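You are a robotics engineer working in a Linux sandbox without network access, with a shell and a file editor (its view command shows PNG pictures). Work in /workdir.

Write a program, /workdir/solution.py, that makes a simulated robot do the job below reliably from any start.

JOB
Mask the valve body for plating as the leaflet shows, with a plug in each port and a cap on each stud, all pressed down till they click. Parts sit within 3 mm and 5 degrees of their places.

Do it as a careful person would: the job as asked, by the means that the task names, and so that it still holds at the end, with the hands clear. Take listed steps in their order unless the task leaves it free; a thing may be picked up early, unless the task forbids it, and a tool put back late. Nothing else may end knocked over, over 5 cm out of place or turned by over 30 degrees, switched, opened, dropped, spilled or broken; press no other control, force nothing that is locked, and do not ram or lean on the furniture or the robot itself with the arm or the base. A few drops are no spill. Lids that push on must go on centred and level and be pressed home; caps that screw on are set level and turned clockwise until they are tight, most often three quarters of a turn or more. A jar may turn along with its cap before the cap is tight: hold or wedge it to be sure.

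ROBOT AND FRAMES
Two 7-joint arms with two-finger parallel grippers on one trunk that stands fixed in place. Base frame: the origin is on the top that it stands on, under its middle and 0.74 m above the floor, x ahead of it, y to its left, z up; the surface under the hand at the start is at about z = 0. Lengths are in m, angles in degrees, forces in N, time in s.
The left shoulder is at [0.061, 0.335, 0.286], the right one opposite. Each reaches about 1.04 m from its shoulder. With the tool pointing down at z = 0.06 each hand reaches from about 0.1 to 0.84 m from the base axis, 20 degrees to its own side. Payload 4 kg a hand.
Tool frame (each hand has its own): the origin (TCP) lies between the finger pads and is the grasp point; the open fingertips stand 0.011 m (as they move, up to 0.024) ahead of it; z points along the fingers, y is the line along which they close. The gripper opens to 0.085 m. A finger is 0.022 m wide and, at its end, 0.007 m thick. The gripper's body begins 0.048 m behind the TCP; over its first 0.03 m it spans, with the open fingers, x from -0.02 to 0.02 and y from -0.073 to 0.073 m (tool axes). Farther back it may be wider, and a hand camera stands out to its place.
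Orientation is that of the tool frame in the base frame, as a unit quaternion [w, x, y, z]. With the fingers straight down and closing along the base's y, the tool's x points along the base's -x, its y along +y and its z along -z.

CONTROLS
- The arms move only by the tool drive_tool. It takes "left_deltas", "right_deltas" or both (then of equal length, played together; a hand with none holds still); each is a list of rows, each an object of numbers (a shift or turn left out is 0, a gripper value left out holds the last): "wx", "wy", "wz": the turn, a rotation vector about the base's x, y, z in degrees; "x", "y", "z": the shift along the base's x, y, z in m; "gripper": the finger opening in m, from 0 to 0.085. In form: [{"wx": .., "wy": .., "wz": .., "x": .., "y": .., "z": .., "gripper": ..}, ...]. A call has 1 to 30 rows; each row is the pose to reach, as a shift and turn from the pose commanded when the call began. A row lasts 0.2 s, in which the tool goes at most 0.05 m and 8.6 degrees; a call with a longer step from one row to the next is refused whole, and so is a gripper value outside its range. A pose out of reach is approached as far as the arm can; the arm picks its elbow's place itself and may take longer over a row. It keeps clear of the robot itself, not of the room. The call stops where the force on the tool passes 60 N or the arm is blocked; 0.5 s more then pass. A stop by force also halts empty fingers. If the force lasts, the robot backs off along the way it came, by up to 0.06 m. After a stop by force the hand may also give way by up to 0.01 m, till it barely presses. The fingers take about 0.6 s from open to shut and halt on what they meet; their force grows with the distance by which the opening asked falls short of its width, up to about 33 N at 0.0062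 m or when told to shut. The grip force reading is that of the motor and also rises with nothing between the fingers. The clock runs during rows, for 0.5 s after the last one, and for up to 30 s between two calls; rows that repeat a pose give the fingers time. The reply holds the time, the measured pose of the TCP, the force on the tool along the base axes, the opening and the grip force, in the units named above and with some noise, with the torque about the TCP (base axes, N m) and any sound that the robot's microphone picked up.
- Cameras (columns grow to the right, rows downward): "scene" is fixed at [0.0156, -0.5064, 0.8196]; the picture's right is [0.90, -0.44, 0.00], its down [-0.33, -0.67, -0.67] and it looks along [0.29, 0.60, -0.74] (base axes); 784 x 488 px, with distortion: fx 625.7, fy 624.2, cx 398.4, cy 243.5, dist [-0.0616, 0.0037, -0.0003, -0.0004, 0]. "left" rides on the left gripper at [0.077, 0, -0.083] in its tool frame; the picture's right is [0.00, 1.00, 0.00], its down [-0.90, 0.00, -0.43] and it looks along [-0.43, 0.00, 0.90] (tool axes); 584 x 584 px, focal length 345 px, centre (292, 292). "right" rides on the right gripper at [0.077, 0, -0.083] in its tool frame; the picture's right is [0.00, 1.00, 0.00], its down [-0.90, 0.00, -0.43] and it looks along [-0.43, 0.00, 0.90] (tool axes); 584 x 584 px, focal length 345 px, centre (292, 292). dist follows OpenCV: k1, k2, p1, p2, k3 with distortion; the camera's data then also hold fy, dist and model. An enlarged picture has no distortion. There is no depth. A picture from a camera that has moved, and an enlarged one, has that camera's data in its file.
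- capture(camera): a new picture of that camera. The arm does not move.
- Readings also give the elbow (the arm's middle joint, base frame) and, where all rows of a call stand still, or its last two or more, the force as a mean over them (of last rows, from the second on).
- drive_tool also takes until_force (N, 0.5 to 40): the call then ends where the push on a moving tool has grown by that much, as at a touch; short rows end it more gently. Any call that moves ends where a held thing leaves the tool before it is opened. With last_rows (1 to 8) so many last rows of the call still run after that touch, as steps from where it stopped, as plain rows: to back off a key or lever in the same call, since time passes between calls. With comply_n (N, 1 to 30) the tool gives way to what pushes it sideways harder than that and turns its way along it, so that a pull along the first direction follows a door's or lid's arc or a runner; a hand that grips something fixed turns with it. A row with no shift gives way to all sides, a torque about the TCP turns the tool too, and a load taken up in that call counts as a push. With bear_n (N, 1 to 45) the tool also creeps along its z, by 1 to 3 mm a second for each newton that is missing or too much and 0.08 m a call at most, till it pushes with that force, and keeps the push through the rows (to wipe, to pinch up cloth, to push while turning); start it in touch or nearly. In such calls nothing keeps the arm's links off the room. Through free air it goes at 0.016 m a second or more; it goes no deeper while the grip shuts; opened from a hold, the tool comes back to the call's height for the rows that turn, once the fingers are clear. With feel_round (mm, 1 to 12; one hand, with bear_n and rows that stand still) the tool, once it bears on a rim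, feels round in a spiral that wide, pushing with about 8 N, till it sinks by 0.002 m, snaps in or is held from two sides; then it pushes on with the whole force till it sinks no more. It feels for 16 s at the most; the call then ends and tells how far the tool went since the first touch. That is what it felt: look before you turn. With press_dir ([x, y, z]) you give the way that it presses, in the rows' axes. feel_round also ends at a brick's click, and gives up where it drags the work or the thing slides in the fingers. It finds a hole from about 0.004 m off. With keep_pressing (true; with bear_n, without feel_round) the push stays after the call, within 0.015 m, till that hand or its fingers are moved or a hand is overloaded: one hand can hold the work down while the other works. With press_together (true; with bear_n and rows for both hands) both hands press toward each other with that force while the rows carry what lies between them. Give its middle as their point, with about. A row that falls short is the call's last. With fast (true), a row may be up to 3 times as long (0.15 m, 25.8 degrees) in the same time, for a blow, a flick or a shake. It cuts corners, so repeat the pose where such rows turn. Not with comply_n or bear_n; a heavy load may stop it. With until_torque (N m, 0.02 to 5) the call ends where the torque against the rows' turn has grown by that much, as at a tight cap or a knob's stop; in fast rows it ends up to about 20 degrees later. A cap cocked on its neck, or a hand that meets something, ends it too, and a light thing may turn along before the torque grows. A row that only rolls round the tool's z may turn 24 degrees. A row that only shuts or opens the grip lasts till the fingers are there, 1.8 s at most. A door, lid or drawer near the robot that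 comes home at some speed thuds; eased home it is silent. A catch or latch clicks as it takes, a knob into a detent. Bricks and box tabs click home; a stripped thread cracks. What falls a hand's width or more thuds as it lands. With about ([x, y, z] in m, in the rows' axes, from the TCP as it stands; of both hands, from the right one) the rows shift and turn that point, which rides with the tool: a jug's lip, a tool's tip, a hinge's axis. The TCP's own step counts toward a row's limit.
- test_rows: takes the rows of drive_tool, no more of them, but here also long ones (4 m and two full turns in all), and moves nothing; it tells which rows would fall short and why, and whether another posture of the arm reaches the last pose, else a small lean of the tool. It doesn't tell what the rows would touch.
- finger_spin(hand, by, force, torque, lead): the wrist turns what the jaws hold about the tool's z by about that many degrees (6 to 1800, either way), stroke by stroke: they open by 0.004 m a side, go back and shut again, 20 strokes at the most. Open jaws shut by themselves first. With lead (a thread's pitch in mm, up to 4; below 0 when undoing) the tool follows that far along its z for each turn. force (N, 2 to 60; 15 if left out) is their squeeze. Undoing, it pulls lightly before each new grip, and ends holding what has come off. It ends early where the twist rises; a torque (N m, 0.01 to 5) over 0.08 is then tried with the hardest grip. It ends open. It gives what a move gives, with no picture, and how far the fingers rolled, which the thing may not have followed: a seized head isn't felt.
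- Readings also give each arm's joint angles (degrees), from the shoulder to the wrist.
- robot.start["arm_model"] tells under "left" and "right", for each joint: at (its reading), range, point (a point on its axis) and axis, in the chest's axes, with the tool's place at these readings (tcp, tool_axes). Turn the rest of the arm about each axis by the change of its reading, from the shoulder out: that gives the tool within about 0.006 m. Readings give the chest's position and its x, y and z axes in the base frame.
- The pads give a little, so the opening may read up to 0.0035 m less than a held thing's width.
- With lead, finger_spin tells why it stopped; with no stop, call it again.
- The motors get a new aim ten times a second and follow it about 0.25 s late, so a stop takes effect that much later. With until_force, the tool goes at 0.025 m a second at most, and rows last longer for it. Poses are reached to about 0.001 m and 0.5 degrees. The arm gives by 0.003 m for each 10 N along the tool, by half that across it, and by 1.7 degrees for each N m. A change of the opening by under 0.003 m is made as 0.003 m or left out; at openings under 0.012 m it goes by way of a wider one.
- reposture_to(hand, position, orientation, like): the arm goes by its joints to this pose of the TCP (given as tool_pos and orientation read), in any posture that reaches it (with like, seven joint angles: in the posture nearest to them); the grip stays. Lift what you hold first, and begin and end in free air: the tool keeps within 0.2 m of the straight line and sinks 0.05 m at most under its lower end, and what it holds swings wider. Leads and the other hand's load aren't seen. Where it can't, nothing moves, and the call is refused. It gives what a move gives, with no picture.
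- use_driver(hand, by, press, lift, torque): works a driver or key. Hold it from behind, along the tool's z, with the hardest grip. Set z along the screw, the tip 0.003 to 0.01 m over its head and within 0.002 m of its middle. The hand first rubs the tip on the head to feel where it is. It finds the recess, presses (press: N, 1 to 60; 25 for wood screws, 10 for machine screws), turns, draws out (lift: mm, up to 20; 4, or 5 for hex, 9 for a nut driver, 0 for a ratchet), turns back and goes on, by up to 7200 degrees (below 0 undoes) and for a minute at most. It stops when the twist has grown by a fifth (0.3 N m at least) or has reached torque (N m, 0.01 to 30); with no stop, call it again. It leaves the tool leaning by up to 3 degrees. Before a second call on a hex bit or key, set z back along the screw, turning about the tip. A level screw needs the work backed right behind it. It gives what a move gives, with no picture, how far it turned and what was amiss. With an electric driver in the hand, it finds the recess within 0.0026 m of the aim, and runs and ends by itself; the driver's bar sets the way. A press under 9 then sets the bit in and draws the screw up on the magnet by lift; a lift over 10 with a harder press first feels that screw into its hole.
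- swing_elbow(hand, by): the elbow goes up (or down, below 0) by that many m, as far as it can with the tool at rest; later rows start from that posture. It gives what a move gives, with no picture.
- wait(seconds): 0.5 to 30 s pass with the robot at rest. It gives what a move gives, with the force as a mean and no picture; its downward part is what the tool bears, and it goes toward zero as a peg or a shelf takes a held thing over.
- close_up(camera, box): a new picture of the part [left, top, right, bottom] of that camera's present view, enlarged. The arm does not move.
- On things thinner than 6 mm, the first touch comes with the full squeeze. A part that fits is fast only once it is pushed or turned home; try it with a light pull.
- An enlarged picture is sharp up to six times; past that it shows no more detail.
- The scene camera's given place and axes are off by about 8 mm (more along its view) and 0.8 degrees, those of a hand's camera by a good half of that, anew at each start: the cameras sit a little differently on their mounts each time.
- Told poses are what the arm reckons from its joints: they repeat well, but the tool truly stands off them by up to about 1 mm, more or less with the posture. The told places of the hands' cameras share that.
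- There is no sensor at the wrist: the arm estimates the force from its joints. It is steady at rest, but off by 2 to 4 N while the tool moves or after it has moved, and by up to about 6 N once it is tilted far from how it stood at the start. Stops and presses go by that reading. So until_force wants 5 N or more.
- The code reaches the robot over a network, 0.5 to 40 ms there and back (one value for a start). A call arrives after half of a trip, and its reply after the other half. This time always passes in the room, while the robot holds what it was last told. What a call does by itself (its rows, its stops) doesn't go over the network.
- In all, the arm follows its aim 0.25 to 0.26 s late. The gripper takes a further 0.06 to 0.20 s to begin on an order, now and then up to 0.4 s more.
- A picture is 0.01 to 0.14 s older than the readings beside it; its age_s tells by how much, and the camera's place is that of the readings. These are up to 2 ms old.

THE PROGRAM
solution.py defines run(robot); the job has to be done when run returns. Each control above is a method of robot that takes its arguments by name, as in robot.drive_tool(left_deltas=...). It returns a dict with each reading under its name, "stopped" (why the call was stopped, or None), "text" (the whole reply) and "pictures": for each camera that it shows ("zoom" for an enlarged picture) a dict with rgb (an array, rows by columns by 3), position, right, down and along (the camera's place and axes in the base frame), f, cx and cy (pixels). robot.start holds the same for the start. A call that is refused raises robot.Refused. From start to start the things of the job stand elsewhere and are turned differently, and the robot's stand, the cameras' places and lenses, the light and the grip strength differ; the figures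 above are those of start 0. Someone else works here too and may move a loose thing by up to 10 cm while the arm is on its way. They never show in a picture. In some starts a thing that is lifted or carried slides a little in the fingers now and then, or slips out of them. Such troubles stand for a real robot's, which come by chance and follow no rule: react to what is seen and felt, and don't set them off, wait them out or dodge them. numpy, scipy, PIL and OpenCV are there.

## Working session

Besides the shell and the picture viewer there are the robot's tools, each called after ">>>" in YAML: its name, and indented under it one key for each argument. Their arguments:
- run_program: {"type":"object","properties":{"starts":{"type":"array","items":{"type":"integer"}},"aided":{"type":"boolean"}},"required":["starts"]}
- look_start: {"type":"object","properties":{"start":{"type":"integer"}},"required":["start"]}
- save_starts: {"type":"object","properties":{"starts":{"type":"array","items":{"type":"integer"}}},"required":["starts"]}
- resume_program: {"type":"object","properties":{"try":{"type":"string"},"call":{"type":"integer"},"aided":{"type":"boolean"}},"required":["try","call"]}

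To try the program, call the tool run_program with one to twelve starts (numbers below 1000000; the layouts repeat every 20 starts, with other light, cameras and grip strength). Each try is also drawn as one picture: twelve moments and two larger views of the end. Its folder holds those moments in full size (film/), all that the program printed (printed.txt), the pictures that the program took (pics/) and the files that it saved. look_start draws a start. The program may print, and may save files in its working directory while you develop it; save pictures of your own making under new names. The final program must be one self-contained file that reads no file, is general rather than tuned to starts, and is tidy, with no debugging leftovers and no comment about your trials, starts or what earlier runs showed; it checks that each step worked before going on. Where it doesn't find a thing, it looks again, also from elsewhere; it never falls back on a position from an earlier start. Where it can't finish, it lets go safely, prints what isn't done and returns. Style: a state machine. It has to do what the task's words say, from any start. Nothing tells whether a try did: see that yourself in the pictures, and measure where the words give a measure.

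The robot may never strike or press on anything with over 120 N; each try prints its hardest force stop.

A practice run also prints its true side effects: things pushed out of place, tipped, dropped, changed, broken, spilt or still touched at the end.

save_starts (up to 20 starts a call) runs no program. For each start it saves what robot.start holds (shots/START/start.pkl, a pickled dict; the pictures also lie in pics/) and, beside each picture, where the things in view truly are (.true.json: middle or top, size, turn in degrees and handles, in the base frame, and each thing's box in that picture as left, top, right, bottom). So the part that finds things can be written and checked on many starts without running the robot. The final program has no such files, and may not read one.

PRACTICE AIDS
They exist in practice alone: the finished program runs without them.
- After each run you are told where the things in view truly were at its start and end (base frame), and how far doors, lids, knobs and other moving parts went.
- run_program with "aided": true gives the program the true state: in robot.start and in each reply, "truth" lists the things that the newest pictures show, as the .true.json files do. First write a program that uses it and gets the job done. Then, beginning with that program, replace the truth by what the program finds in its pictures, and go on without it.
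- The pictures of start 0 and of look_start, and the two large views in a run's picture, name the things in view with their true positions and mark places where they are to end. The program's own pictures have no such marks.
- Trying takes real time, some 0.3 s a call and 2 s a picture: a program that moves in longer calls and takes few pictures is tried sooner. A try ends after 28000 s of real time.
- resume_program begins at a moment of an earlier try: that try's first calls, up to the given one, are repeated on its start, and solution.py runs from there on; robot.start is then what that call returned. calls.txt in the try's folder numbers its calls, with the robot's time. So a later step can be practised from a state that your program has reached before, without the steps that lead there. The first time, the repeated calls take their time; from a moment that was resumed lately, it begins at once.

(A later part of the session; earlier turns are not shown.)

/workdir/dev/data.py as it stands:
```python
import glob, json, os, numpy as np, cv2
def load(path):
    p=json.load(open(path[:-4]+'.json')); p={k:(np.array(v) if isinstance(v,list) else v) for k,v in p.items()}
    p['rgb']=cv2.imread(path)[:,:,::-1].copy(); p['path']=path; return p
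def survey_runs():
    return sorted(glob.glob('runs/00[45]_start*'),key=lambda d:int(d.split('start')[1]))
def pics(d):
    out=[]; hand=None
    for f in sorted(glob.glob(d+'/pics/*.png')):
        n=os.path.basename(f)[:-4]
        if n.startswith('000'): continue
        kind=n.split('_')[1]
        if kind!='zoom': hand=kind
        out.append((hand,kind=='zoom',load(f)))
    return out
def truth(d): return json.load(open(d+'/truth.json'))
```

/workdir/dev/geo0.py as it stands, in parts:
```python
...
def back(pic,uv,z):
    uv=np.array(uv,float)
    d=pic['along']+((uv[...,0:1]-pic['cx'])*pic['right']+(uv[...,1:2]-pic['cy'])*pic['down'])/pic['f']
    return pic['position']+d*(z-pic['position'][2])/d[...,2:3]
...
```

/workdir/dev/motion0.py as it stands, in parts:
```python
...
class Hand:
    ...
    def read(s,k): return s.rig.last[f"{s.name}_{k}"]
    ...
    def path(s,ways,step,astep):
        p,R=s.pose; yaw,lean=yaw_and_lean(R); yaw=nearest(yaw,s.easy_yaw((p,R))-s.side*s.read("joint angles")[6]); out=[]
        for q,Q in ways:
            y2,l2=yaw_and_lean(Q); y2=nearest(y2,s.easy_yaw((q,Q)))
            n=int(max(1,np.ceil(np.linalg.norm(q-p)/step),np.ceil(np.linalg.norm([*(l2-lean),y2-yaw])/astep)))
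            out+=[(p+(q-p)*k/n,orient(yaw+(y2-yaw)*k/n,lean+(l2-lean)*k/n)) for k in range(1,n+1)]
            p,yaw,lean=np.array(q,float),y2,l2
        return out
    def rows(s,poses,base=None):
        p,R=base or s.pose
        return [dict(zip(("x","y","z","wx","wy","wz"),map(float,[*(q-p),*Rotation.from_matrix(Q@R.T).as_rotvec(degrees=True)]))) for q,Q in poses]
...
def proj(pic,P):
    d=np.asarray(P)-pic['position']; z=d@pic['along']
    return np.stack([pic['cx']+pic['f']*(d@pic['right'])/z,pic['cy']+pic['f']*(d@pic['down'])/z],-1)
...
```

```bash
cd /workdir; mkdir -p dev/src; cat > dev/src/a_base.py <<'E'
"""Masks the valve body: large plugs, small plugs, then caps, as the leaflet lists them.

The parts lie on their sides. One hand picks a part up by its front end and offers it to the
other, which takes it from behind, along its axis, and presses it straight down till it clicks.
Both hand cameras are first calibrated on the valve body's ports. Lengths are in m, angles in
degrees, forces in N.
"""
from dataclasses import dataclass
from itertools import product

import cv2
import numpy as np
from scipy.ndimage import gaussian_filter1d, map_coordinates
from scipy.optimize import least_squares
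from scipy.spatial import cKDTree
from scipy.spatial.transform import Rotation

MM = 0.001
UP = np.array([0.0, 0.0, 1.0])
DOWN = np.diag([-1.0, 1.0, -1.0])


# ---------------------------------------------------------------- geometry

def unit(vector):
    vector = np.asarray(vector, float)
    return vector / np.linalg.norm(vector)


def turn(rotation_vector):
    return Rotation.from_rotvec(rotation_vector, degrees=True).as_matrix()


def frame(z, x):
    """Axes with this z, and x as near to the given one as may be."""
    z = unit(z)
    x = unit(np.asarray(x, float) - z * np.dot(x, z))
    return np.c_[x, np.cross(z, x), z]


def frame_round(z):
    return frame(z, np.eye(3)[np.argmin(np.abs(z))])


def heading(angle):
    return np.array([np.cos(np.radians(angle)), np.sin(np.radians(angle)), 0.0])


def bearing(vector):
    return np.degrees(np.arctan2(vector[1], vector[0]))


def angle_between(a, b):
    return np.degrees(np.arccos(np.clip(unit(a) @ unit(b), -1, 1)))


def nearest_turn(angle, to):
    return to + (angle - to + 180) % 360 - 180


def circle(count):
    angles = np.linspace(0, 2 * np.pi, count, endpoint=False)
    return np.c_[np.cos(angles), np.sin(angles), np.zeros(count)]


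def soften(errors, scale):
    """Residuals whose squares add up to a Cauchy loss, so that outliers hardly count."""
    return np.sign(errors) * np.sqrt(np.log1p((errors / scale) ** 2))


@dataclass
class Pose:
    at: np.ndarray
    axes: np.ndarray

    def outward(self, points):
        return self.at + np.asarray(points) @ self.axes.T

    def inward(self, points):
        return (np.asarray(points) - self.at) @ self.axes

    def __matmul__(self, other):
        return Pose(self.outward(other.at), self.axes @ other.axes)

    def inverse(self):
        return Pose(-self.at @ self.axes, self.axes.T)

    def shifted(self, shift):
        return Pose(self.at + shift, self.axes)

    def backed(self, distance):
        return self.shifted(-distance * self.axes[:, 2])


def flat_pose(x, y, yaw, z=0.0):
    return Pose(np.array([x, y, z]), turn(yaw * UP))


# ---------------------------------------------------------------- the things of the job

class Kind:
    """A turned part. Its z axis runs from the front end, which goes in first, to the back."""

    def __init__(self, name, colour, pieces, rest, front_grip, back_grip, sunk):
        self.name, self.colour = name, colour
        self.profile = [np.array(piece) * MM for piece in pieces]
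        self.pieces = [np.vstack([radius * circle(32) + along * UP for along, radius in piece])
                       for piece in self.profile]
        self.length, self.radius = np.vstack(self.profile).max(axis=0)
        self.back_radius = self.profile[-1][:, 1].max()
        self.rest_height, self.rest_slope = rest[0] * MM, rest[1]
        self.front_grip, self.back_grip = front_grip * MM, back_grip * MM
        self.sunk = sunk * MM


# pieces: convex stretches as (distance from the front end, radius); rest: height of the front end
# and slope of the axis when it lies on its side; front_grip, back_grip: how far from the front end
# the picking and the pressing fingers reach; sunk: depth of the front end under the valve's top.
LARGE_PLUG = Kind("large plug", "red",
                  [[(0, 6.1), (7, 7.7), (14, 7.7)], [(14, 11.5), (17, 11.5)],
                   [(17, 5.85), (40, 5.85), (41, 5.0)]], (15.1, -13.3), 19.5, 23, 14)
SMALL_PLUG = Kind("small plug", "blue",
                  [[(0, 3.6), (7, 5.2), (14, 5.2)], [(14, 9.0), (17, 9.0)],
                   [(17, 5.85), (40, 5.85), (41, 5.0)]], (11.2, -7.5), 19.5, 23, 14)
CAP = Kind("cap", "yellow", [[(0, 8.5), (27, 8.5), (28, 7.6)]], (8.5, 0), 12, 15, 0)

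VALVE_HALF = np.array([75, 42]) * MM
VALVE_TOP, STUD_TOP, STUD_RADIUS = 42 * MM, 64 * MM, 5 * MM
PORT_RADIUS = {LARGE_PLUG: 8 * MM, SMALL_PLUG: 5.5 * MM}
PORT_CHAMFER = 1 * MM
SITES = [(kind, np.array([x, y, 0]) * MM) for kind, x, y in [
    (LARGE_PLUG, 18, 21), (LARGE_PLUG, -18, -21), (SMALL_PLUG, -54, 21), (SMALL_PLUG, 18, -21),
    (CAP, -54, -21), (CAP, 54, 21), (CAP, 54, -21)]]


@dataclass
class Part:
    kind: Kind
    pose: Pose
    match: float = 0.0

    @property
    def axis(self):
        return self.pose.axes[:, 2]

    @property
    def middle(self):
        return self.pose.outward(self.kind.length / 2 * UP)

    def moved(self, by):
        return Part(self.kind, by @ self.pose, self.match)


def lying_part(kind, middle, direction, floor):
    slope = np.radians(kind.rest_slope)
    axis = heading(direction) * np.cos(slope) + UP * np.sin(slope)
    front = np.r_[(middle - axis * kind.length / 2)[:2], floor + kind.rest_height]
    return Part(kind, Pose(front, frame_round(axis)))


def seated_part(valve, site):
    kind, place = SITES[site]
    return Part(kind, Pose(valve.outward(place) - kind.sunk * UP, np.eye(3)))

E
cat > dev/src/b_vision.py <<'E'

# ---------------------------------------------------------------- pictures

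CAMERA_MOUNT = Pose(np.array([0.077, 0.0, -0.083]), frame([-0.429, 0, 0.9033], [0, 1, 0]))
PICTURE_SIZE, FOCAL_LENGTH = 584, 345.2
# Hue range, least saturation, and a mix of red, green and blue that is zero on greys.
COLOURS = {"red": (-20, 14, 0.42, (1, -1.5, 0.5)), "blue": (205, 240, 0.42, (-0.5, -0.5, 1)),
           "yellow": (39, 62, 0.55, (-0.3, 1, -0.7)), "wood": (16, 39, 0.26, (1, 0, -1))}


class Camera:
    """What is known of a hand camera: its colour cast, and how it truly sits on its mount."""

    def __init__(self):
        self.white = None
        self.offset = Pose(np.zeros(3), np.eye(3))


class View:
    """A picture with the camera's place. The camera's axes are right, down and along."""

    def __init__(self, picture, camera):
        self.camera = camera
        self.told = Pose(np.array(picture["position"]), frame(picture["along"], picture["right"]))
        self.focal, self.centre = picture["f"], np.array([picture["cx"], picture["cy"]])
        rgb = picture["rgb"].astype(np.float32)
        if camera.white is None:
            camera.white = np.median(rgb[60:350, 60:520], axis=(0, 1))
        self.rgb = cv2.GaussianBlur(rgb / camera.white, (0, 0), 0.7)
        self.hsv = cv2.cvtColor(self.rgb, cv2.COLOR_RGB2HSV)
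        self.brightness = np.log(self.rgb.mean(axis=2) + 0.08)

    @property
    def eye(self):
        return self.told @ self.camera.offset

    @property
    def tool(self):
        return self.told @ CAMERA_MOUNT.inverse()

    def project(self, points):
        local = self.eye.inward(points)
        return self.centre + self.focal * local[..., :2] / np.maximum(local[..., 2:], 1e-3)

    def on_level(self, pixels, height, eye=None):
        """Where the rays through these pixels meet a level plane."""
        eye = eye or self.eye
        flat = (np.asarray(pixels, float) - self.centre) / self.focal
        rays = np.concatenate([flat, np.ones_like(flat[..., :1])], axis=-1) @ eye.axes.T
        return eye.at + rays * (height - eye.at[2]) / np.minimum(rays[..., 2:], -1e-3)

    def pixel_size(self, point):
        return self.eye.inward(point)[2] / self.focal

    def shows(self, points, border=2):
        pixels = self.project(points)
        return np.all((pixels > border) & (pixels < PICTURE_SIZE - border), axis=-1)

    def mask(self, colour):
        low, high, least, _ = COLOURS[colour]
        hue, saturation, value = cv2.split(self.hsv)
        found = ((hue - low) % 360 < high - low) & (saturation > least) & (saturation * value > 0.07)
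        return cv2.morphologyEx(found.astype(np.uint8), cv2.MORPH_OPEN, np.ones((3, 3), np.uint8))

    def blobs(self, colour):
        """The outer borders of this colour's patches, as pixel coordinates."""
        borders, _ = cv2.findContours(self.mask(colour), cv2.RETR_EXTERNAL, cv2.CHAIN_APPROX_NONE)
        return [border[:, 0] + 0.5 for border in borders if len(border) >= 16]

    def sharpened(self, border, colour):
        """Moves a border's points to where the colour falls off fastest."""
        smooth = gaussian_filter1d(border, 2.0, axis=0, mode="wrap")
        tangent = np.roll(smooth, -1, axis=0) - np.roll(smooth, 1, axis=0)
        normal = tangent[:, ::-1] * [-1, 1] / (np.linalg.norm(tangent, axis=1)[:, None] + 1e-9)
        steps = np.linspace(-3, 4, 29)
        chroma = self.rgb @ np.float32(COLOURS[colour][3])
        fall = -np.gradient(sample(chroma, smooth[:, None] + steps[:, None] * normal[:, None]), axis=1)
        points = smooth + normal * peak_place(fall, steps)[:, None]
        return points[np.all((points > 4) & (points < PICTURE_SIZE - 4), axis=1)]

    def outline(self, colour, near, reach):
        """The edge points of this colour's patches that come within reach of a point."""
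        pixel, radius = self.project(near), reach / self.pixel_size(near)
        points = np.vstack([np.zeros((0, 2))] + [
            self.sharpened(border, colour) for border in self.blobs(colour)
            if np.linalg.norm(border - pixel, axis=1).min() < radius])
        return points[np.linalg.norm(points - pixel, axis=1) < radius]

    def gaps(self, pixels, pieces):
        """How many pixels each point lies outside the silhouette of these convex pieces."""
        gaps = []
        for piece in pieces:
            corners = self.project(piece)
            hull = corners[cv2.convexHull(corners.astype(np.float32), returnPoints=False)[:, 0]]
            normals = (np.roll(hull, -1, axis=0) - hull)[:, ::-1] * [1, -1]
            normals /= np.linalg.norm(normals, axis=1)[:, None] + 1e-12
            gaps.append((pixels @ normals.T - (hull * normals).sum(axis=1)).max(axis=1))
        return np.min(gaps, axis=0)

    def match(self, pixels, pieces, tolerance):
        """The share of the pieces' silhouette along which edge points were found."""
        canvas = np.zeros((PICTURE_SIZE, PICTURE_SIZE), np.uint8)
        for piece in pieces:
            corners = np.clip(self.project(piece) - 0.5, -4000, 4000)
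            cv2.fillConvexPoly(canvas, cv2.convexHull(np.int32(corners * 16)), 1, shift=4)
        borders, _ = cv2.findContours(canvas, cv2.RETR_EXTERNAL, cv2.CHAIN_APPROX_NONE)
        if not borders or not len(pixels):
            return 0.0
        distances, _ = cKDTree(pixels).query(np.vstack(borders)[:, 0] + 0.5)
        return float(np.mean(distances < 1.2 + tolerance / self.pixel_size(pieces[0][0])))


def sample(image, pixels):
    return map_coordinates(image, [pixels[..., 1] - 0.5, pixels[..., 0] - 0.5], order=1, mode="nearest")


def peak_place(profiles, steps):
    """The middle of each row's highest peak."""
    highest = steps[profiles.argmax(axis=1)][:, None]
    weights = np.maximum(profiles - 0.6 * profiles.max(axis=1)[:, None], 0) + 1e-12
    weights *= np.abs(steps - highest) < 0.25 * np.ptp(steps)
    return weights @ steps / weights.sum(axis=1)


def thinned(points, count):
    return points[::max(1, len(points) // count)]


# ---------------------------------------------------------------- finding parts

def fit_part(guess, views, bounds, reach=10 * MM):
    """Fits a part's silhouette to its colour's edges; bounds(pose) gives further residuals."""
    kind = guess.kind
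    edges = [view.outline(kind.colour, guess.middle, kind.length / 2 + reach) for view in views]
    if min(len(points) for points in edges) < 12:
        return Part(kind, guess.pose, 0.0)
    used = [thinned(points, 110) for points in edges]
    half = Pose(kind.length / 2 * UP, np.eye(3))

    def placed(change):
        return guess.pose @ half @ Pose(change[:3] * MM, turn([*change[3:], 0])) @ half.inverse()

    def residuals(change, scale):
        pose = placed(change)
        pieces = [pose.outward(piece) for piece in kind.pieces]
        return np.concatenate([bounds(pose)] + [
            soften(view.gaps(points, pieces) * view.pixel_size(pose.at), scale) * np.sqrt(60 / len(points))
            for view, points in zip(views, used)])

    change = np.zeros(5)
    for scale in (2 * MM, 0.3 * MM):
        change = least_squares(residuals, change, args=(scale,), method="lm", max_nfev=120,
                               diff_step=None, xtol=1e-4, ftol=1e-4).x
    pose = placed(change)
    pieces = [pose.outward(piece) for piece in kind.pieces]
    return Part(kind, pose, np.mean([view.match(points, pieces, 0.4 * MM)
                                     for view, points in zip(views, edges)]))


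def lying_on(kind, floor):
    def bounds(pose):
        slope = np.degrees(np.arcsin(pose.axes[2, 2]))
        return [(pose.at[2] - floor - kind.rest_height) / (0.2 * MM), (slope - kind.rest_slope) / 0.3]
    return bounds


def rough_parts(view, kind):
    """Patches of about the right colour and size, each as a part lying on the table."""
    found = []
    for border in view.blobs(kind.colour):
        ground = view.on_level(border, 10 * MM)
        middle, sides, angle = cv2.minAreaRect(np.float32(ground[:, :2] / MM))
        if 12 < max(sides) < 85 and 7 < min(sides) < 50:
            direction = angle if sides[0] > sides[1] else angle + 90
            found.append(lying_part(kind, np.r_[middle, 0] * MM, direction, 0.0))
    return found


# ---------------------------------------------------------------- finding the valve body

def level_map(view, image, height, corner, shape):
    """The image as it would lie on a level plane, at a pixel a millimetre, x down the rows."""
    grid = np.moveaxis(np.indices(shape), 0, -1) * MM + corner
    points = np.dstack([grid, np.full(shape, height)])
    return sample(image, view.project(points)), view.shows(points)


def disc_mean(image, outer, inner=-1.0):
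    radii = np.linalg.norm(np.indices((41, 41)) - 20, axis=0)
    kernel = np.float32((radii <= outer) & (radii > inner))
    return cv2.filter2D(image, -1, kernel / kernel.sum())


def search_valve(view, filled):
    """The valve body's rough pose from the pattern of its ports, open or plugged, or None."""
    corner, shape = np.array([0.0, -0.48]), (500, 960)
    brightness, shown = level_map(view, view.brightness, VALVE_TOP, corner, shape)
    saturation, _ = level_map(view, view.hsv[..., 1], VALVE_TOP, corner, shape)
    scores = []
    for site, (kind, _) in enumerate(SITES[:4]):
        if site in filled:
            coloured, _ = level_map(view, np.float32(view.mask(kind.colour)), VALVE_TOP, corner, shape)
            radius = kind.radius / MM
            score = disc_mean(coloured, radius) - disc_mean(coloured, radius + 5, radius + 1)
        else:
            radius = PORT_RADIUS[kind] / MM
            contrast = disc_mean(brightness, radius + 5, radius + 2) - disc_mean(brightness, radius - 1)
            score = np.tanh(contrast / 0.5) * (disc_mean(saturation, radius + 6, radius + 2) < 0.22)
        scores.append(np.pad(np.sqrt(np.maximum(score, 0)) * shown, 60))
    best = (0.0, None)
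    for yaw in range(0, 360, 2):
        total = np.ones(shape, np.float32)
        for score, (_, place) in zip(scores, SITES):
            row, column = np.rint(60 + (turn(yaw * UP) @ place)[:2] / MM).astype(int)
            total *= score[row:row + shape[0], column:column + shape[1]]
        cell = np.unravel_index(total.argmax(), shape)
        if total[cell] > best[0]:
            best = total[cell], flat_pose(*(corner + np.array(cell) * MM), yaw, VALVE_TOP)
    return best


def port_edge(view, valve, site, reach):
    """The pixels at which a port's dark bore ends, looked for within reach of where it should."""
    kind, place = SITES[site]
    steps = np.linspace(-reach, reach, 41)
    middle, spokes = valve.outward(place) - PORT_CHAMFER * UP, circle(36)
    points = middle + spokes[:, None] * (PORT_RADIUS[kind] + steps[:, None])
    rise = np.gradient(sample(view.brightness, view.project(points)), steps / MM, axis=1)
    edge = middle + spokes * (PORT_RADIUS[kind] + peak_place(rise, steps))[:, None]
    return view.project(edge[(rise.max(axis=1) > 0.08) & view.shows(edge)])


def port_errors(view, valve, site, pixels, eye=None):
    kind, place = SITES[site]
    points = view.on_level(pixels, valve.at[2] - PORT_CHAMFER, eye)
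    return np.linalg.norm((points - valve.outward(place))[:, :2], axis=1) - PORT_RADIUS[kind]


def fit_valve(view, guess, filled):
    """Refines the valve body's pose on its open ports and seated plugs; also tells each one's match."""
    valve = guess

    def errors(pose, site, pixels):
        if site not in filled:
            return port_errors(view, pose, site, pixels)
        plug = seated_part(pose, site)
        pieces = [plug.pose.outward(piece) for piece in plug.kind.pieces[1:]]
        return view.gaps(pixels, pieces) * view.pixel_size(pose.at)

    def edge(site, reach):
        if site not in filled:
            return port_edge(view, valve, site, reach)
        pixels = view.outline(SITES[site][0].colour, seated_part(valve, site).middle + 6 * MM * UP, 24 * MM)
        return thinned(pixels[np.abs(errors(valve, site, pixels)) < 2 * reach], 40)

    for reach in (3.5 * MM, 2 * MM, 1.5 * MM):
        edges = [edge(site, reach) for site in range(4)]
        if sum(len(pixels) for pixels in edges) < 20:
            return guess, np.zeros(4)

        def residuals(change):
            pose = valve @ flat_pose(change[0] * MM, change[1] * MM, change[2])
            return soften(np.concatenate([errors(pose, *item) for item in enumerate(edges)]), reach / 6)

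        x, y, yaw = least_squares(residuals, np.zeros(3), method="lm", xtol=1e-4, ftol=1e-4).x
        valve = valve @ flat_pose(x * MM, y * MM, yaw)
    return valve, np.array([np.sum(np.abs(errors(valve, site, pixels)) < 0.7 * MM) / max(len(pixels), 36)
                            for site, pixels in enumerate(edges)])


def calibrate(camera, sightings):
    """Finds the camera's offset that makes its views of the open ports agree.

    sightings holds each view with the valve body's pose as seen in it. Returns the valve body's
    pose and the largest typical error of a view.
    """
    start = sightings[-1][1]
    edges = [[port_edge(view, valve, site, 2 * MM) for site in range(4)] for view, valve in sightings]

    def unpack(values):
        return (Pose(values[:3] * MM, turn(values[3:6])),
                start @ flat_pose(values[6] * MM, values[7] * MM, values[8], values[9] * MM))

    def errors(values):
        offset, valve = unpack(values)
        return [np.concatenate([port_errors(view, valve, site, pixels, view.told @ offset)
                                for site, pixels in enumerate(ports)])
                for (view, _), ports in zip(sightings, edges)]

    def residuals(values, scale):
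        expected = np.r_[values[:3] / 5, values[3:6] / 0.5, values[9] / 0.7]
        return np.r_[0.3 * soften(np.concatenate(errors(values)), scale), expected]

    values = np.zeros(10)
    for scale in (4 * MM, 1 * MM, 0.3 * MM):
        values = least_squares(residuals, values, args=(scale,), method="lm").x
    camera.offset, valve = unpack(values)
    return valve, max(np.median(np.abs(each)) for each in errors(values))

E
cat > dev/t_cal.py <<'E'
import sys,time; sys.path.insert(0,'dev')
from data import *
exec(open('dev/src/a_base.py').read()+open('dev/src/b_vision.py').read())
import pickle
np.set_printoptions(precision=2,suppress=True,linewidth=190)
out={}
for d in survey_runs():
    T=[t for t in truth(d) if t['name']=='valve body'][0]; P=pics(d)
    for hand in ('left','right'):
        cam=Camera(); sight=[]; txt=[]; t0=time.time()
        for h,z,p in P:
            if h!=hand: continue
            v=View(p,cam); sc,val=search_valve(v,set())
            err=np.linalg.norm(val.at[:2]-T['centre'][:2])*1e3 if val else -1
            txt.append(f'{sc:.2f}/{err:.0f}')
            if z and val:
                val,m=fit_valve(v,val,set()); sight.append((v,val)); txt[-1]+=f'/{m.min():.1f}'
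        val,e=calibrate(cam,sight); out[d,hand]=(cam.white,cam.offset.at,cam.offset.axes)
        each=np.array([(fit_valve(v,val,set())[0].at-val.at)[:2] for v,_ in sight])
        print(d[9:],hand[0],' '.join(txt),'off',cam.offset.at*1e3,Rotation.from_matrix(cam.offset.axes).as_rotvec(degrees=True),'dV',(val.at-[*T['centre'][:2],VALVE_TOP])*1e3,'yaw %.1f e %.2f max %.2f'%(nearest_turn(bearing(val.axes[:,0])-T['yaw'],0),e*1e3,abs(each).max()*1e3),'%.0fs'%(time.time()-t0))
pickle.dump(out,open('dev/cals.pkl','wb'))
E
python3 dev/t_cal.py
```

```text
start0 l 0.99/2 0.98/3 0.82/2/0.7 0.81/2/0.9 0.92/4/0.9 0.95/2/0.9 off [-1.14 -1.2  -2.26] [ 0.03 -0.09  0.07] dV [-0.88  0.28  0.26] yaw -0.1 e 0.16 max 0.11 3s
start0 r 0.99/3 0.96/3 0.80/4/0.1 0.79/5/0.2 0.90/6/0.2 0.94/6/0.1 off [ 4.12 -2.62  7.71] [-0.03  0.2  -0.11] dV [-0.94  1.38 -1.12] yaw 0.3 e 0.35 max 0.44 3s
start1 l 0.97/3 0.37/79 0.82/2/0.5 0.85/1/0.4 0.93/3/0.7 0.92/4/0.6 off [3.6  0.58 2.44] [-0.02 -0.22 -0.09] dV [0.46 0.65 0.79] yaw -0.0 e 0.22 max 0.19 3s
start1 r 0.98/2 0.43/41 0.73/3/0.2 0.72/3/0.2 0.81/5/0.2 0.89/5/0.1 off [-4.15  2.65 -9.25] [-0.11  0.24 -0.41] dV [ 1.68 -0.22 -1.  ] yaw 0.6 e 0.29 max 0.35 3s
start2 l 0.99/9 0.40/104 0.86/7/0.8 0.84/8/0.9 0.93/8/0.9 0.92/7/0.8 off [-2.3   6.01  1.42] [-0.09  0.09  0.2 ] dV [ 0.09 -1.21 -0.25] yaw -1.1 e 0.17 max 0.07 3s
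start2 r 0.99/2 0.96/7 0.84/3/0.4 0.81/3/0.3 0.91/2/0.3 0.94/1/0.2 off [ 0.85  1.49 -5.37] [-0.31 -0.09 -0.06] dV [-0.79  0.01 -0.9 ] yaw 0.1 e 0.15 max 0.11 3s
start6 l 0.95/5 0.96/3 0.81/4/0.8 0.84/5/0.9 0.92/4/0.9 0.86/5/0.9 off [-4.85  2.83  0.47] [ 0.47  0.13 -0.43] dV [ 0.45 -0.09 -0.6 ] yaw -0.3 e 0.26 max 0.26 3s
start6 r 0.98/9 0.38/76 0.82/6/0.9 0.80/7/1.0 0.83/6/0.9 0.91/6/0.9 off [-5.44  1.92  2.16] [-0.35  0.18 -0.05] dV [ 0.12 -0.27 -0.62] yaw 0.5 e 0.15 max 0.10 3s
start7 l 0.93/3 0.43/465 0.81/4/0.8 0.85/4/0.4 0.93/2/0.9 0.88/2/0.7 off [-2.39 -1.85  2.57] [ 0.05 -0.05  0.16] dV [ 0.7   0.3  -0.37] yaw -0.7 e 0.19 max 0.08 3s
start7 r 0.95/5 0.47/75 0.82/6/0.4 0.78/6/0.3 0.86/6/0.3 0.91/6/0.3 off [ 3.91  5.73 -4.04] [ 0.18 -0.09  0.3 ] dV [ 0.57 -0.46 -0.52] yaw 0.3 e 0.25 max 0.21 3s
start8 l 0.95/8 0.31/18 0.79/4/0.7 0.84/4/0.8 0.91/3/0.9 0.87/3/0.8 off [-2.43  2.29 -1.75] [ 0.52 -0.36  0.31] dV [ 0.82  0.34 -0.06] yaw -0.5 e 0.21 max 0.15 3s
start8 r 0.96/1 0.40/43 0.78/3/0.5 0.79/3/0.9 0.83/4/0.8 0.90/3/0.8 off [-0.46  1.91  1.47] [-0.01  0.09  0.24] dV [ 1.18  0.61 -1.26] yaw -0.1 e 0.25 max 0.25 3s
start9 l 0.97/10 0.95/12 0.80/8/0.4 0.87/6/0.3 0.93/7/0.3 0.92/7/0.2 off [ 4.79 -4.17  4.83] [ 0.07  0.49 -0.14] dV [-0.16 -1.31 -0.36] yaw -0.6 e 0.21 max 0.16 3s
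start9 r 0.99/8 0.99/5 0.81/7/0.5 0.83/8/0.6 0.90/6/0.7 0.92/5/0.3 off [3.52 1.86 4.98] [0.17 0.3  0.14] dV [-0.56 -1.   -1.08] yaw -0.3 e 0.29 max 0.36 3s
start11 l 0.96/11 0.41/17 0.74/6/0.2 0.81/6/0.2 0.91/6/0.5 0.87/5/0.4 off [1.02 1.69 7.77] [-0.4   0.23  0.39] dV [-0.31 -1.01  0.04] yaw -0.1 e 0.17 max 0.20 3s
start11 r 0.97/9 0.43/40 0.80/8/0.6 0.77/8/0.9 0.89/10/0.9 0.94/8/0.9 off [ 4.96 -3.65 -2.98] [0.26 0.27 0.04] dV [-1.97 -0.24 -0.91] yaw 0.1 e 0.22 max 0.16 3s
start12 l 0.99/4 0.96/8 0.78/3/0.3 0.83/2/0.2 0.90/2/0.4 0.92/1/0.4 off [-0.9   0.7  -5.78] [-0.39  0.23 -0.21] dV [-0.73 -0.04 -0.17] yaw -0.2 e 0.19 max 0.15 3s
start12 r 0.98/0 0.97/2 0.79/2/0.6 0.82/1/0.8 0.90/1/0.6 0.94/0/0.8 off [-1.54  0.29 -1.29] [-0.05  0.2  -0.05] dV [ 0.46  0.46 -1.22] yaw 0.2 e 0.27 max 0.29 2s
start13 l 0.95/1 0.92/2 0.80/0/0.8 0.82/1/0.8 0.84/2/1.0 0.90/3/0.9 off [-0.97  0.45  1.27] [ 0.08 -0.07 -0.04] dV [-0.05 -0.75 -0.27] yaw -0.0 e 0.21 max 0.05 3s
start13 r 0.99/3 0.98/4 0.77/1/0.3 0.85/0/0.2 0.78/3/0.3 0.83/3/0.2 off [-1.57 -2.63  5.92] [0.13 0.44 0.24] dV [-0.6  -1.1  -1.33] yaw -0.0 e 0.23 max 0.21 3s
start14 l 0.95/7 0.35/439 0.77/5/0.8 0.84/5/0.7 0.90/3/0.7 0.88/4/0.9 off [-3.19 -0.75  2.07] [ 0.11 -0.35  0.41] dV [ 0.95  0.58 -0.26] yaw -0.2 e 0.16 max 0.14 3s
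start14 r 0.94/6 0.39/369 0.76/4/0.9 0.82/4/0.4 0.88/3/0.8 0.90/4/0.3 off [ 3.18 -2.65  3.24] [0.2  0.01 0.1 ] dV [ 1.    0.1  -1.12] yaw -0.2 e 0.30 max 0.32 3s
start17 l 0.34/351 0.41/737 0.85/9/0.9 0.89/9/0.8 0.95/10/0.6 off [-0.99 -8.78 -6.01] [-0.24 -0.66 -0.17] dV [ 0.09  0.49 -0.04] yaw 0.5 e 0.23 max 0.17 2s
start17 r 0.91/2 0.79/4 0.74/0/0.2 0.83/0/0.1 0.80/0/0.2 0.86/1/0.1 off [-1.89  0.   -7.66] [-0.16  0.35  0.11] dV [ 0.65 -0.3  -0.66] yaw 0.1 e 0.27 max 0.25 3s
start18 l 0.94/4 0.96/2 0.81/5/0.3 0.89/5/0.3 0.94/3/0.6 0.89/4/0.3 off [-3.87 -0.18  4.2 ] [-0.25 -0.01 -0.03] dV [0.14 0.3  0.41] yaw 0.6 e 0.18 max 0.09 2s
start18 r 0.99/7 0.38/280 0.81/4/0.6 0.79/2/0.3 0.86/4/0.4 0.92/4/0.4 off [ 1.08 -2.76  4.06] [ 0.44 -0.12 -0.45] dV [ 0.26 -0.21 -0.96] yaw 0.7 e 0.25 max 0.24 3s
start19 l 0.97/9 0.42/131 0.83/8/0.8 0.87/7/0.8 0.91/9/0.8 0.91/8/0.8 off [-2.13  6.82  0.32] [-0.13 -0.2   0.13] dV [ 0.79 -1.14 -0.05] yaw -0.6 e 0.16 max 0.07 2s
start19 r 0.95/3 0.99/2 0.79/3/0.8 0.82/2/0.9 0.90/4/0.9 0.92/3/0.9 off [-3.18 -1.22  0.44] [0.18 0.05 0.15] dV [ 0.27 -1.01 -1.11] yaw -0.2 e 0.20 max 0.14 3s
```

```bash
cd /workdir && ls -R dev | head -60 && cat dev/src/a_base.py
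```

```text
dev:
a.png
b.png
ba0.py
cal0.npy
cals.pkl
col.py
data.py
geo0.py
ik.py
lib0.py
mont.py
motion0.py
sheet.py
sheet0.png
sheet1.png
sheet2.png
sheet3.png
sheet4.png
src
t_cal.py

dev/src:
a_base.py
b_vision.py
"""Masks the valve body: large plugs, small plugs, then caps, as the leaflet lists them.

The parts lie on their sides. One hand picks a part up by its front end and offers it to the
other, which takes it from behind, along its axis, and presses it straight down till it clicks.
Both hand cameras are first calibrated on the valve body's ports. Lengths are in m, angles in
degrees, forces in N.
"""
from dataclasses import dataclass
from itertools import product

import cv2
import numpy as np
from scipy.ndimage import gaussian_filter1d, map_coordinates
from scipy.optimize import least_squares
from scipy.spatial import cKDTree
from scipy.spatial.transform import Rotation

MM = 0.001
UP = np.array([0.0, 0.0, 1.0])
DOWN = np.diag([-1.0, 1.0, -1.0])


# ---------------------------------------------------------------- geometry

def unit(vector):
    vector = np.asarray(vector, float)
    return vector / np.linalg.norm(vector)


def turn(rotation_vector):
    return Rotation.from_rotvec(rotation_vector, degrees=True).as_matrix()


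def frame(z, x):
    """Axes with this z, and x as near to the given one as may be."""
    z = unit(z)
    x = unit(np.asarray(x, float) - z * np.dot(x, z))
    return np.c_[x, np.cross(z, x), z]


def frame_round(z):
    return frame(z, np.eye(3)[np.argmin(np.abs(z))])


def heading(angle):
    return np.array([np.cos(np.radians(angle)), np.sin(np.radians(angle)), 0.0])


def bearing(vector):
    return np.degrees(np.arctan2(vector[1], vector[0]))


def angle_between(a, b):
    return np.degrees(np.arccos(np.clip(unit(a) @ unit(b), -1, 1)))


def nearest_turn(angle, to):
    return to + (angle - to + 180) % 360 - 180


def circle(count):
    angles = np.linspace(0, 2 * np.pi, count, endpoint=False)
    return np.c_[np.cos(angles), np.sin(angles), np.zeros(count)]


def soften(errors, scale):
    """Residuals whose squares add up to a Cauchy loss, so that outliers hardly count."""
    return np.sign(errors) * np.sqrt(np.log1p((errors / scale) ** 2))


@dataclass
class Pose:
    at: np.ndarray
    axes: np.ndarray

    def outward(self, points):
        return self.at + np.asarray(points) @ self.axes.T

    def inward(self, points):
        return (np.asarray(points) - self.at) @ self.axes

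    def __matmul__(self, other):
        return Pose(self.outward(other.at), self.axes @ other.axes)

    def inverse(self):
        return Pose(-self.at @ self.axes, self.axes.T)

    def shifted(self, shift):
        return Pose(self.at + shift, self.axes)

    def backed(self, distance):
        return self.shifted(-distance * self.axes[:, 2])


def flat_pose(x, y, yaw, z=0.0):
    return Pose(np.array([x, y, z]), turn(yaw * UP))


# ---------------------------------------------------------------- the things of the job

class Kind:
    """A turned part. Its z axis runs from the front end, which goes in first, to the back."""

    def __init__(self, name, colour, pieces, rest, front_grip, back_grip, sunk):
        self.name, self.colour = name, colour
        self.profile = [np.array(piece) * MM for piece in pieces]
        self.pieces = [np.vstack([radius * circle(32) + along * UP for along, radius in piece])
                       for piece in self.profile]
        self.length, self.radius = np.vstack(self.profile).max(axis=0)
        self.back_radius = self.profile[-1][:, 1].max()
        self.rest_height, self.rest_slope = rest[0] * MM, rest[1]
        self.front_grip, self.back_grip = front_grip * MM, back_grip * MM
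        self.sunk = sunk * MM


# pieces: convex stretches as (distance from the front end, radius); rest: height of the front end
# and slope of the axis when it lies on its side; front_grip, back_grip: how far from the front end
# the picking and the pressing fingers reach; sunk: depth of the front end under the valve's top.
LARGE_PLUG = Kind("large plug", "red",
                  [[(0, 6.1), (7, 7.7), (14, 7.7)], [(14, 11.5), (17, 11.5)],
                   [(17, 5.85), (40, 5.85), (41, 5.0)]], (15.1, -13.3), 19.5, 23, 14)
SMALL_PLUG = Kind("small plug", "blue",
                  [[(0, 3.6), (7, 5.2), (14, 5.2)], [(14, 9.0), (17, 9.0)],
                   [(17, 5.85), (40, 5.85), (41, 5.0)]], (11.2, -7.5), 19.5, 23, 14)
CAP = Kind("cap", "yellow", [[(0, 8.5), (27, 8.5), (28, 7.6)]], (8.5, 0), 12, 15, 0)

VALVE_HALF = np.array([75, 42]) * MM
VALVE_TOP, STUD_TOP, STUD_RADIUS = 42 * MM, 64 * MM, 5 * MM
PORT_RADIUS = {LARGE_PLUG: 8 * MM, SMALL_PLUG: 5.5 * MM}
PORT_CHAMFER = 1 * MM
SITES = [(kind, np.array([x, y, 0]) * MM) for kind, x, y in [
    (LARGE_PLUG, 18, 21), (LARGE_PLUG, -18, -21), (SMALL_PLUG, -54, 21), (SMALL_PLUG, 18, -21),
    (CAP, -54, -21), (CAP, 54, 21), (CAP, 54, -21)]]


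@dataclass
class Part:
    kind: Kind
    pose: Pose
    match: float = 0.0

    @property
    def axis(self):
        return self.pose.axes[:, 2]

    @property
    def middle(self):
        return self.pose.outward(self.kind.length / 2 * UP)

    def moved(self, by):
        return Part(self.kind, by @ self.pose, self.match)


def lying_part(kind, middle, direction, floor):
    slope = np.radians(kind.rest_slope)
    axis = heading(direction) * np.cos(slope) + UP * np.sin(slope)
    front = np.r_[(middle - axis * kind.length / 2)[:2], floor + kind.rest_height]
    return Part(kind, Pose(front, frame_round(axis)))


def seated_part(valve, site):
    kind, place = SITES[site]
    return Part(kind, Pose(valve.outward(place) - kind.sunk * UP, np.eye(3)))
```

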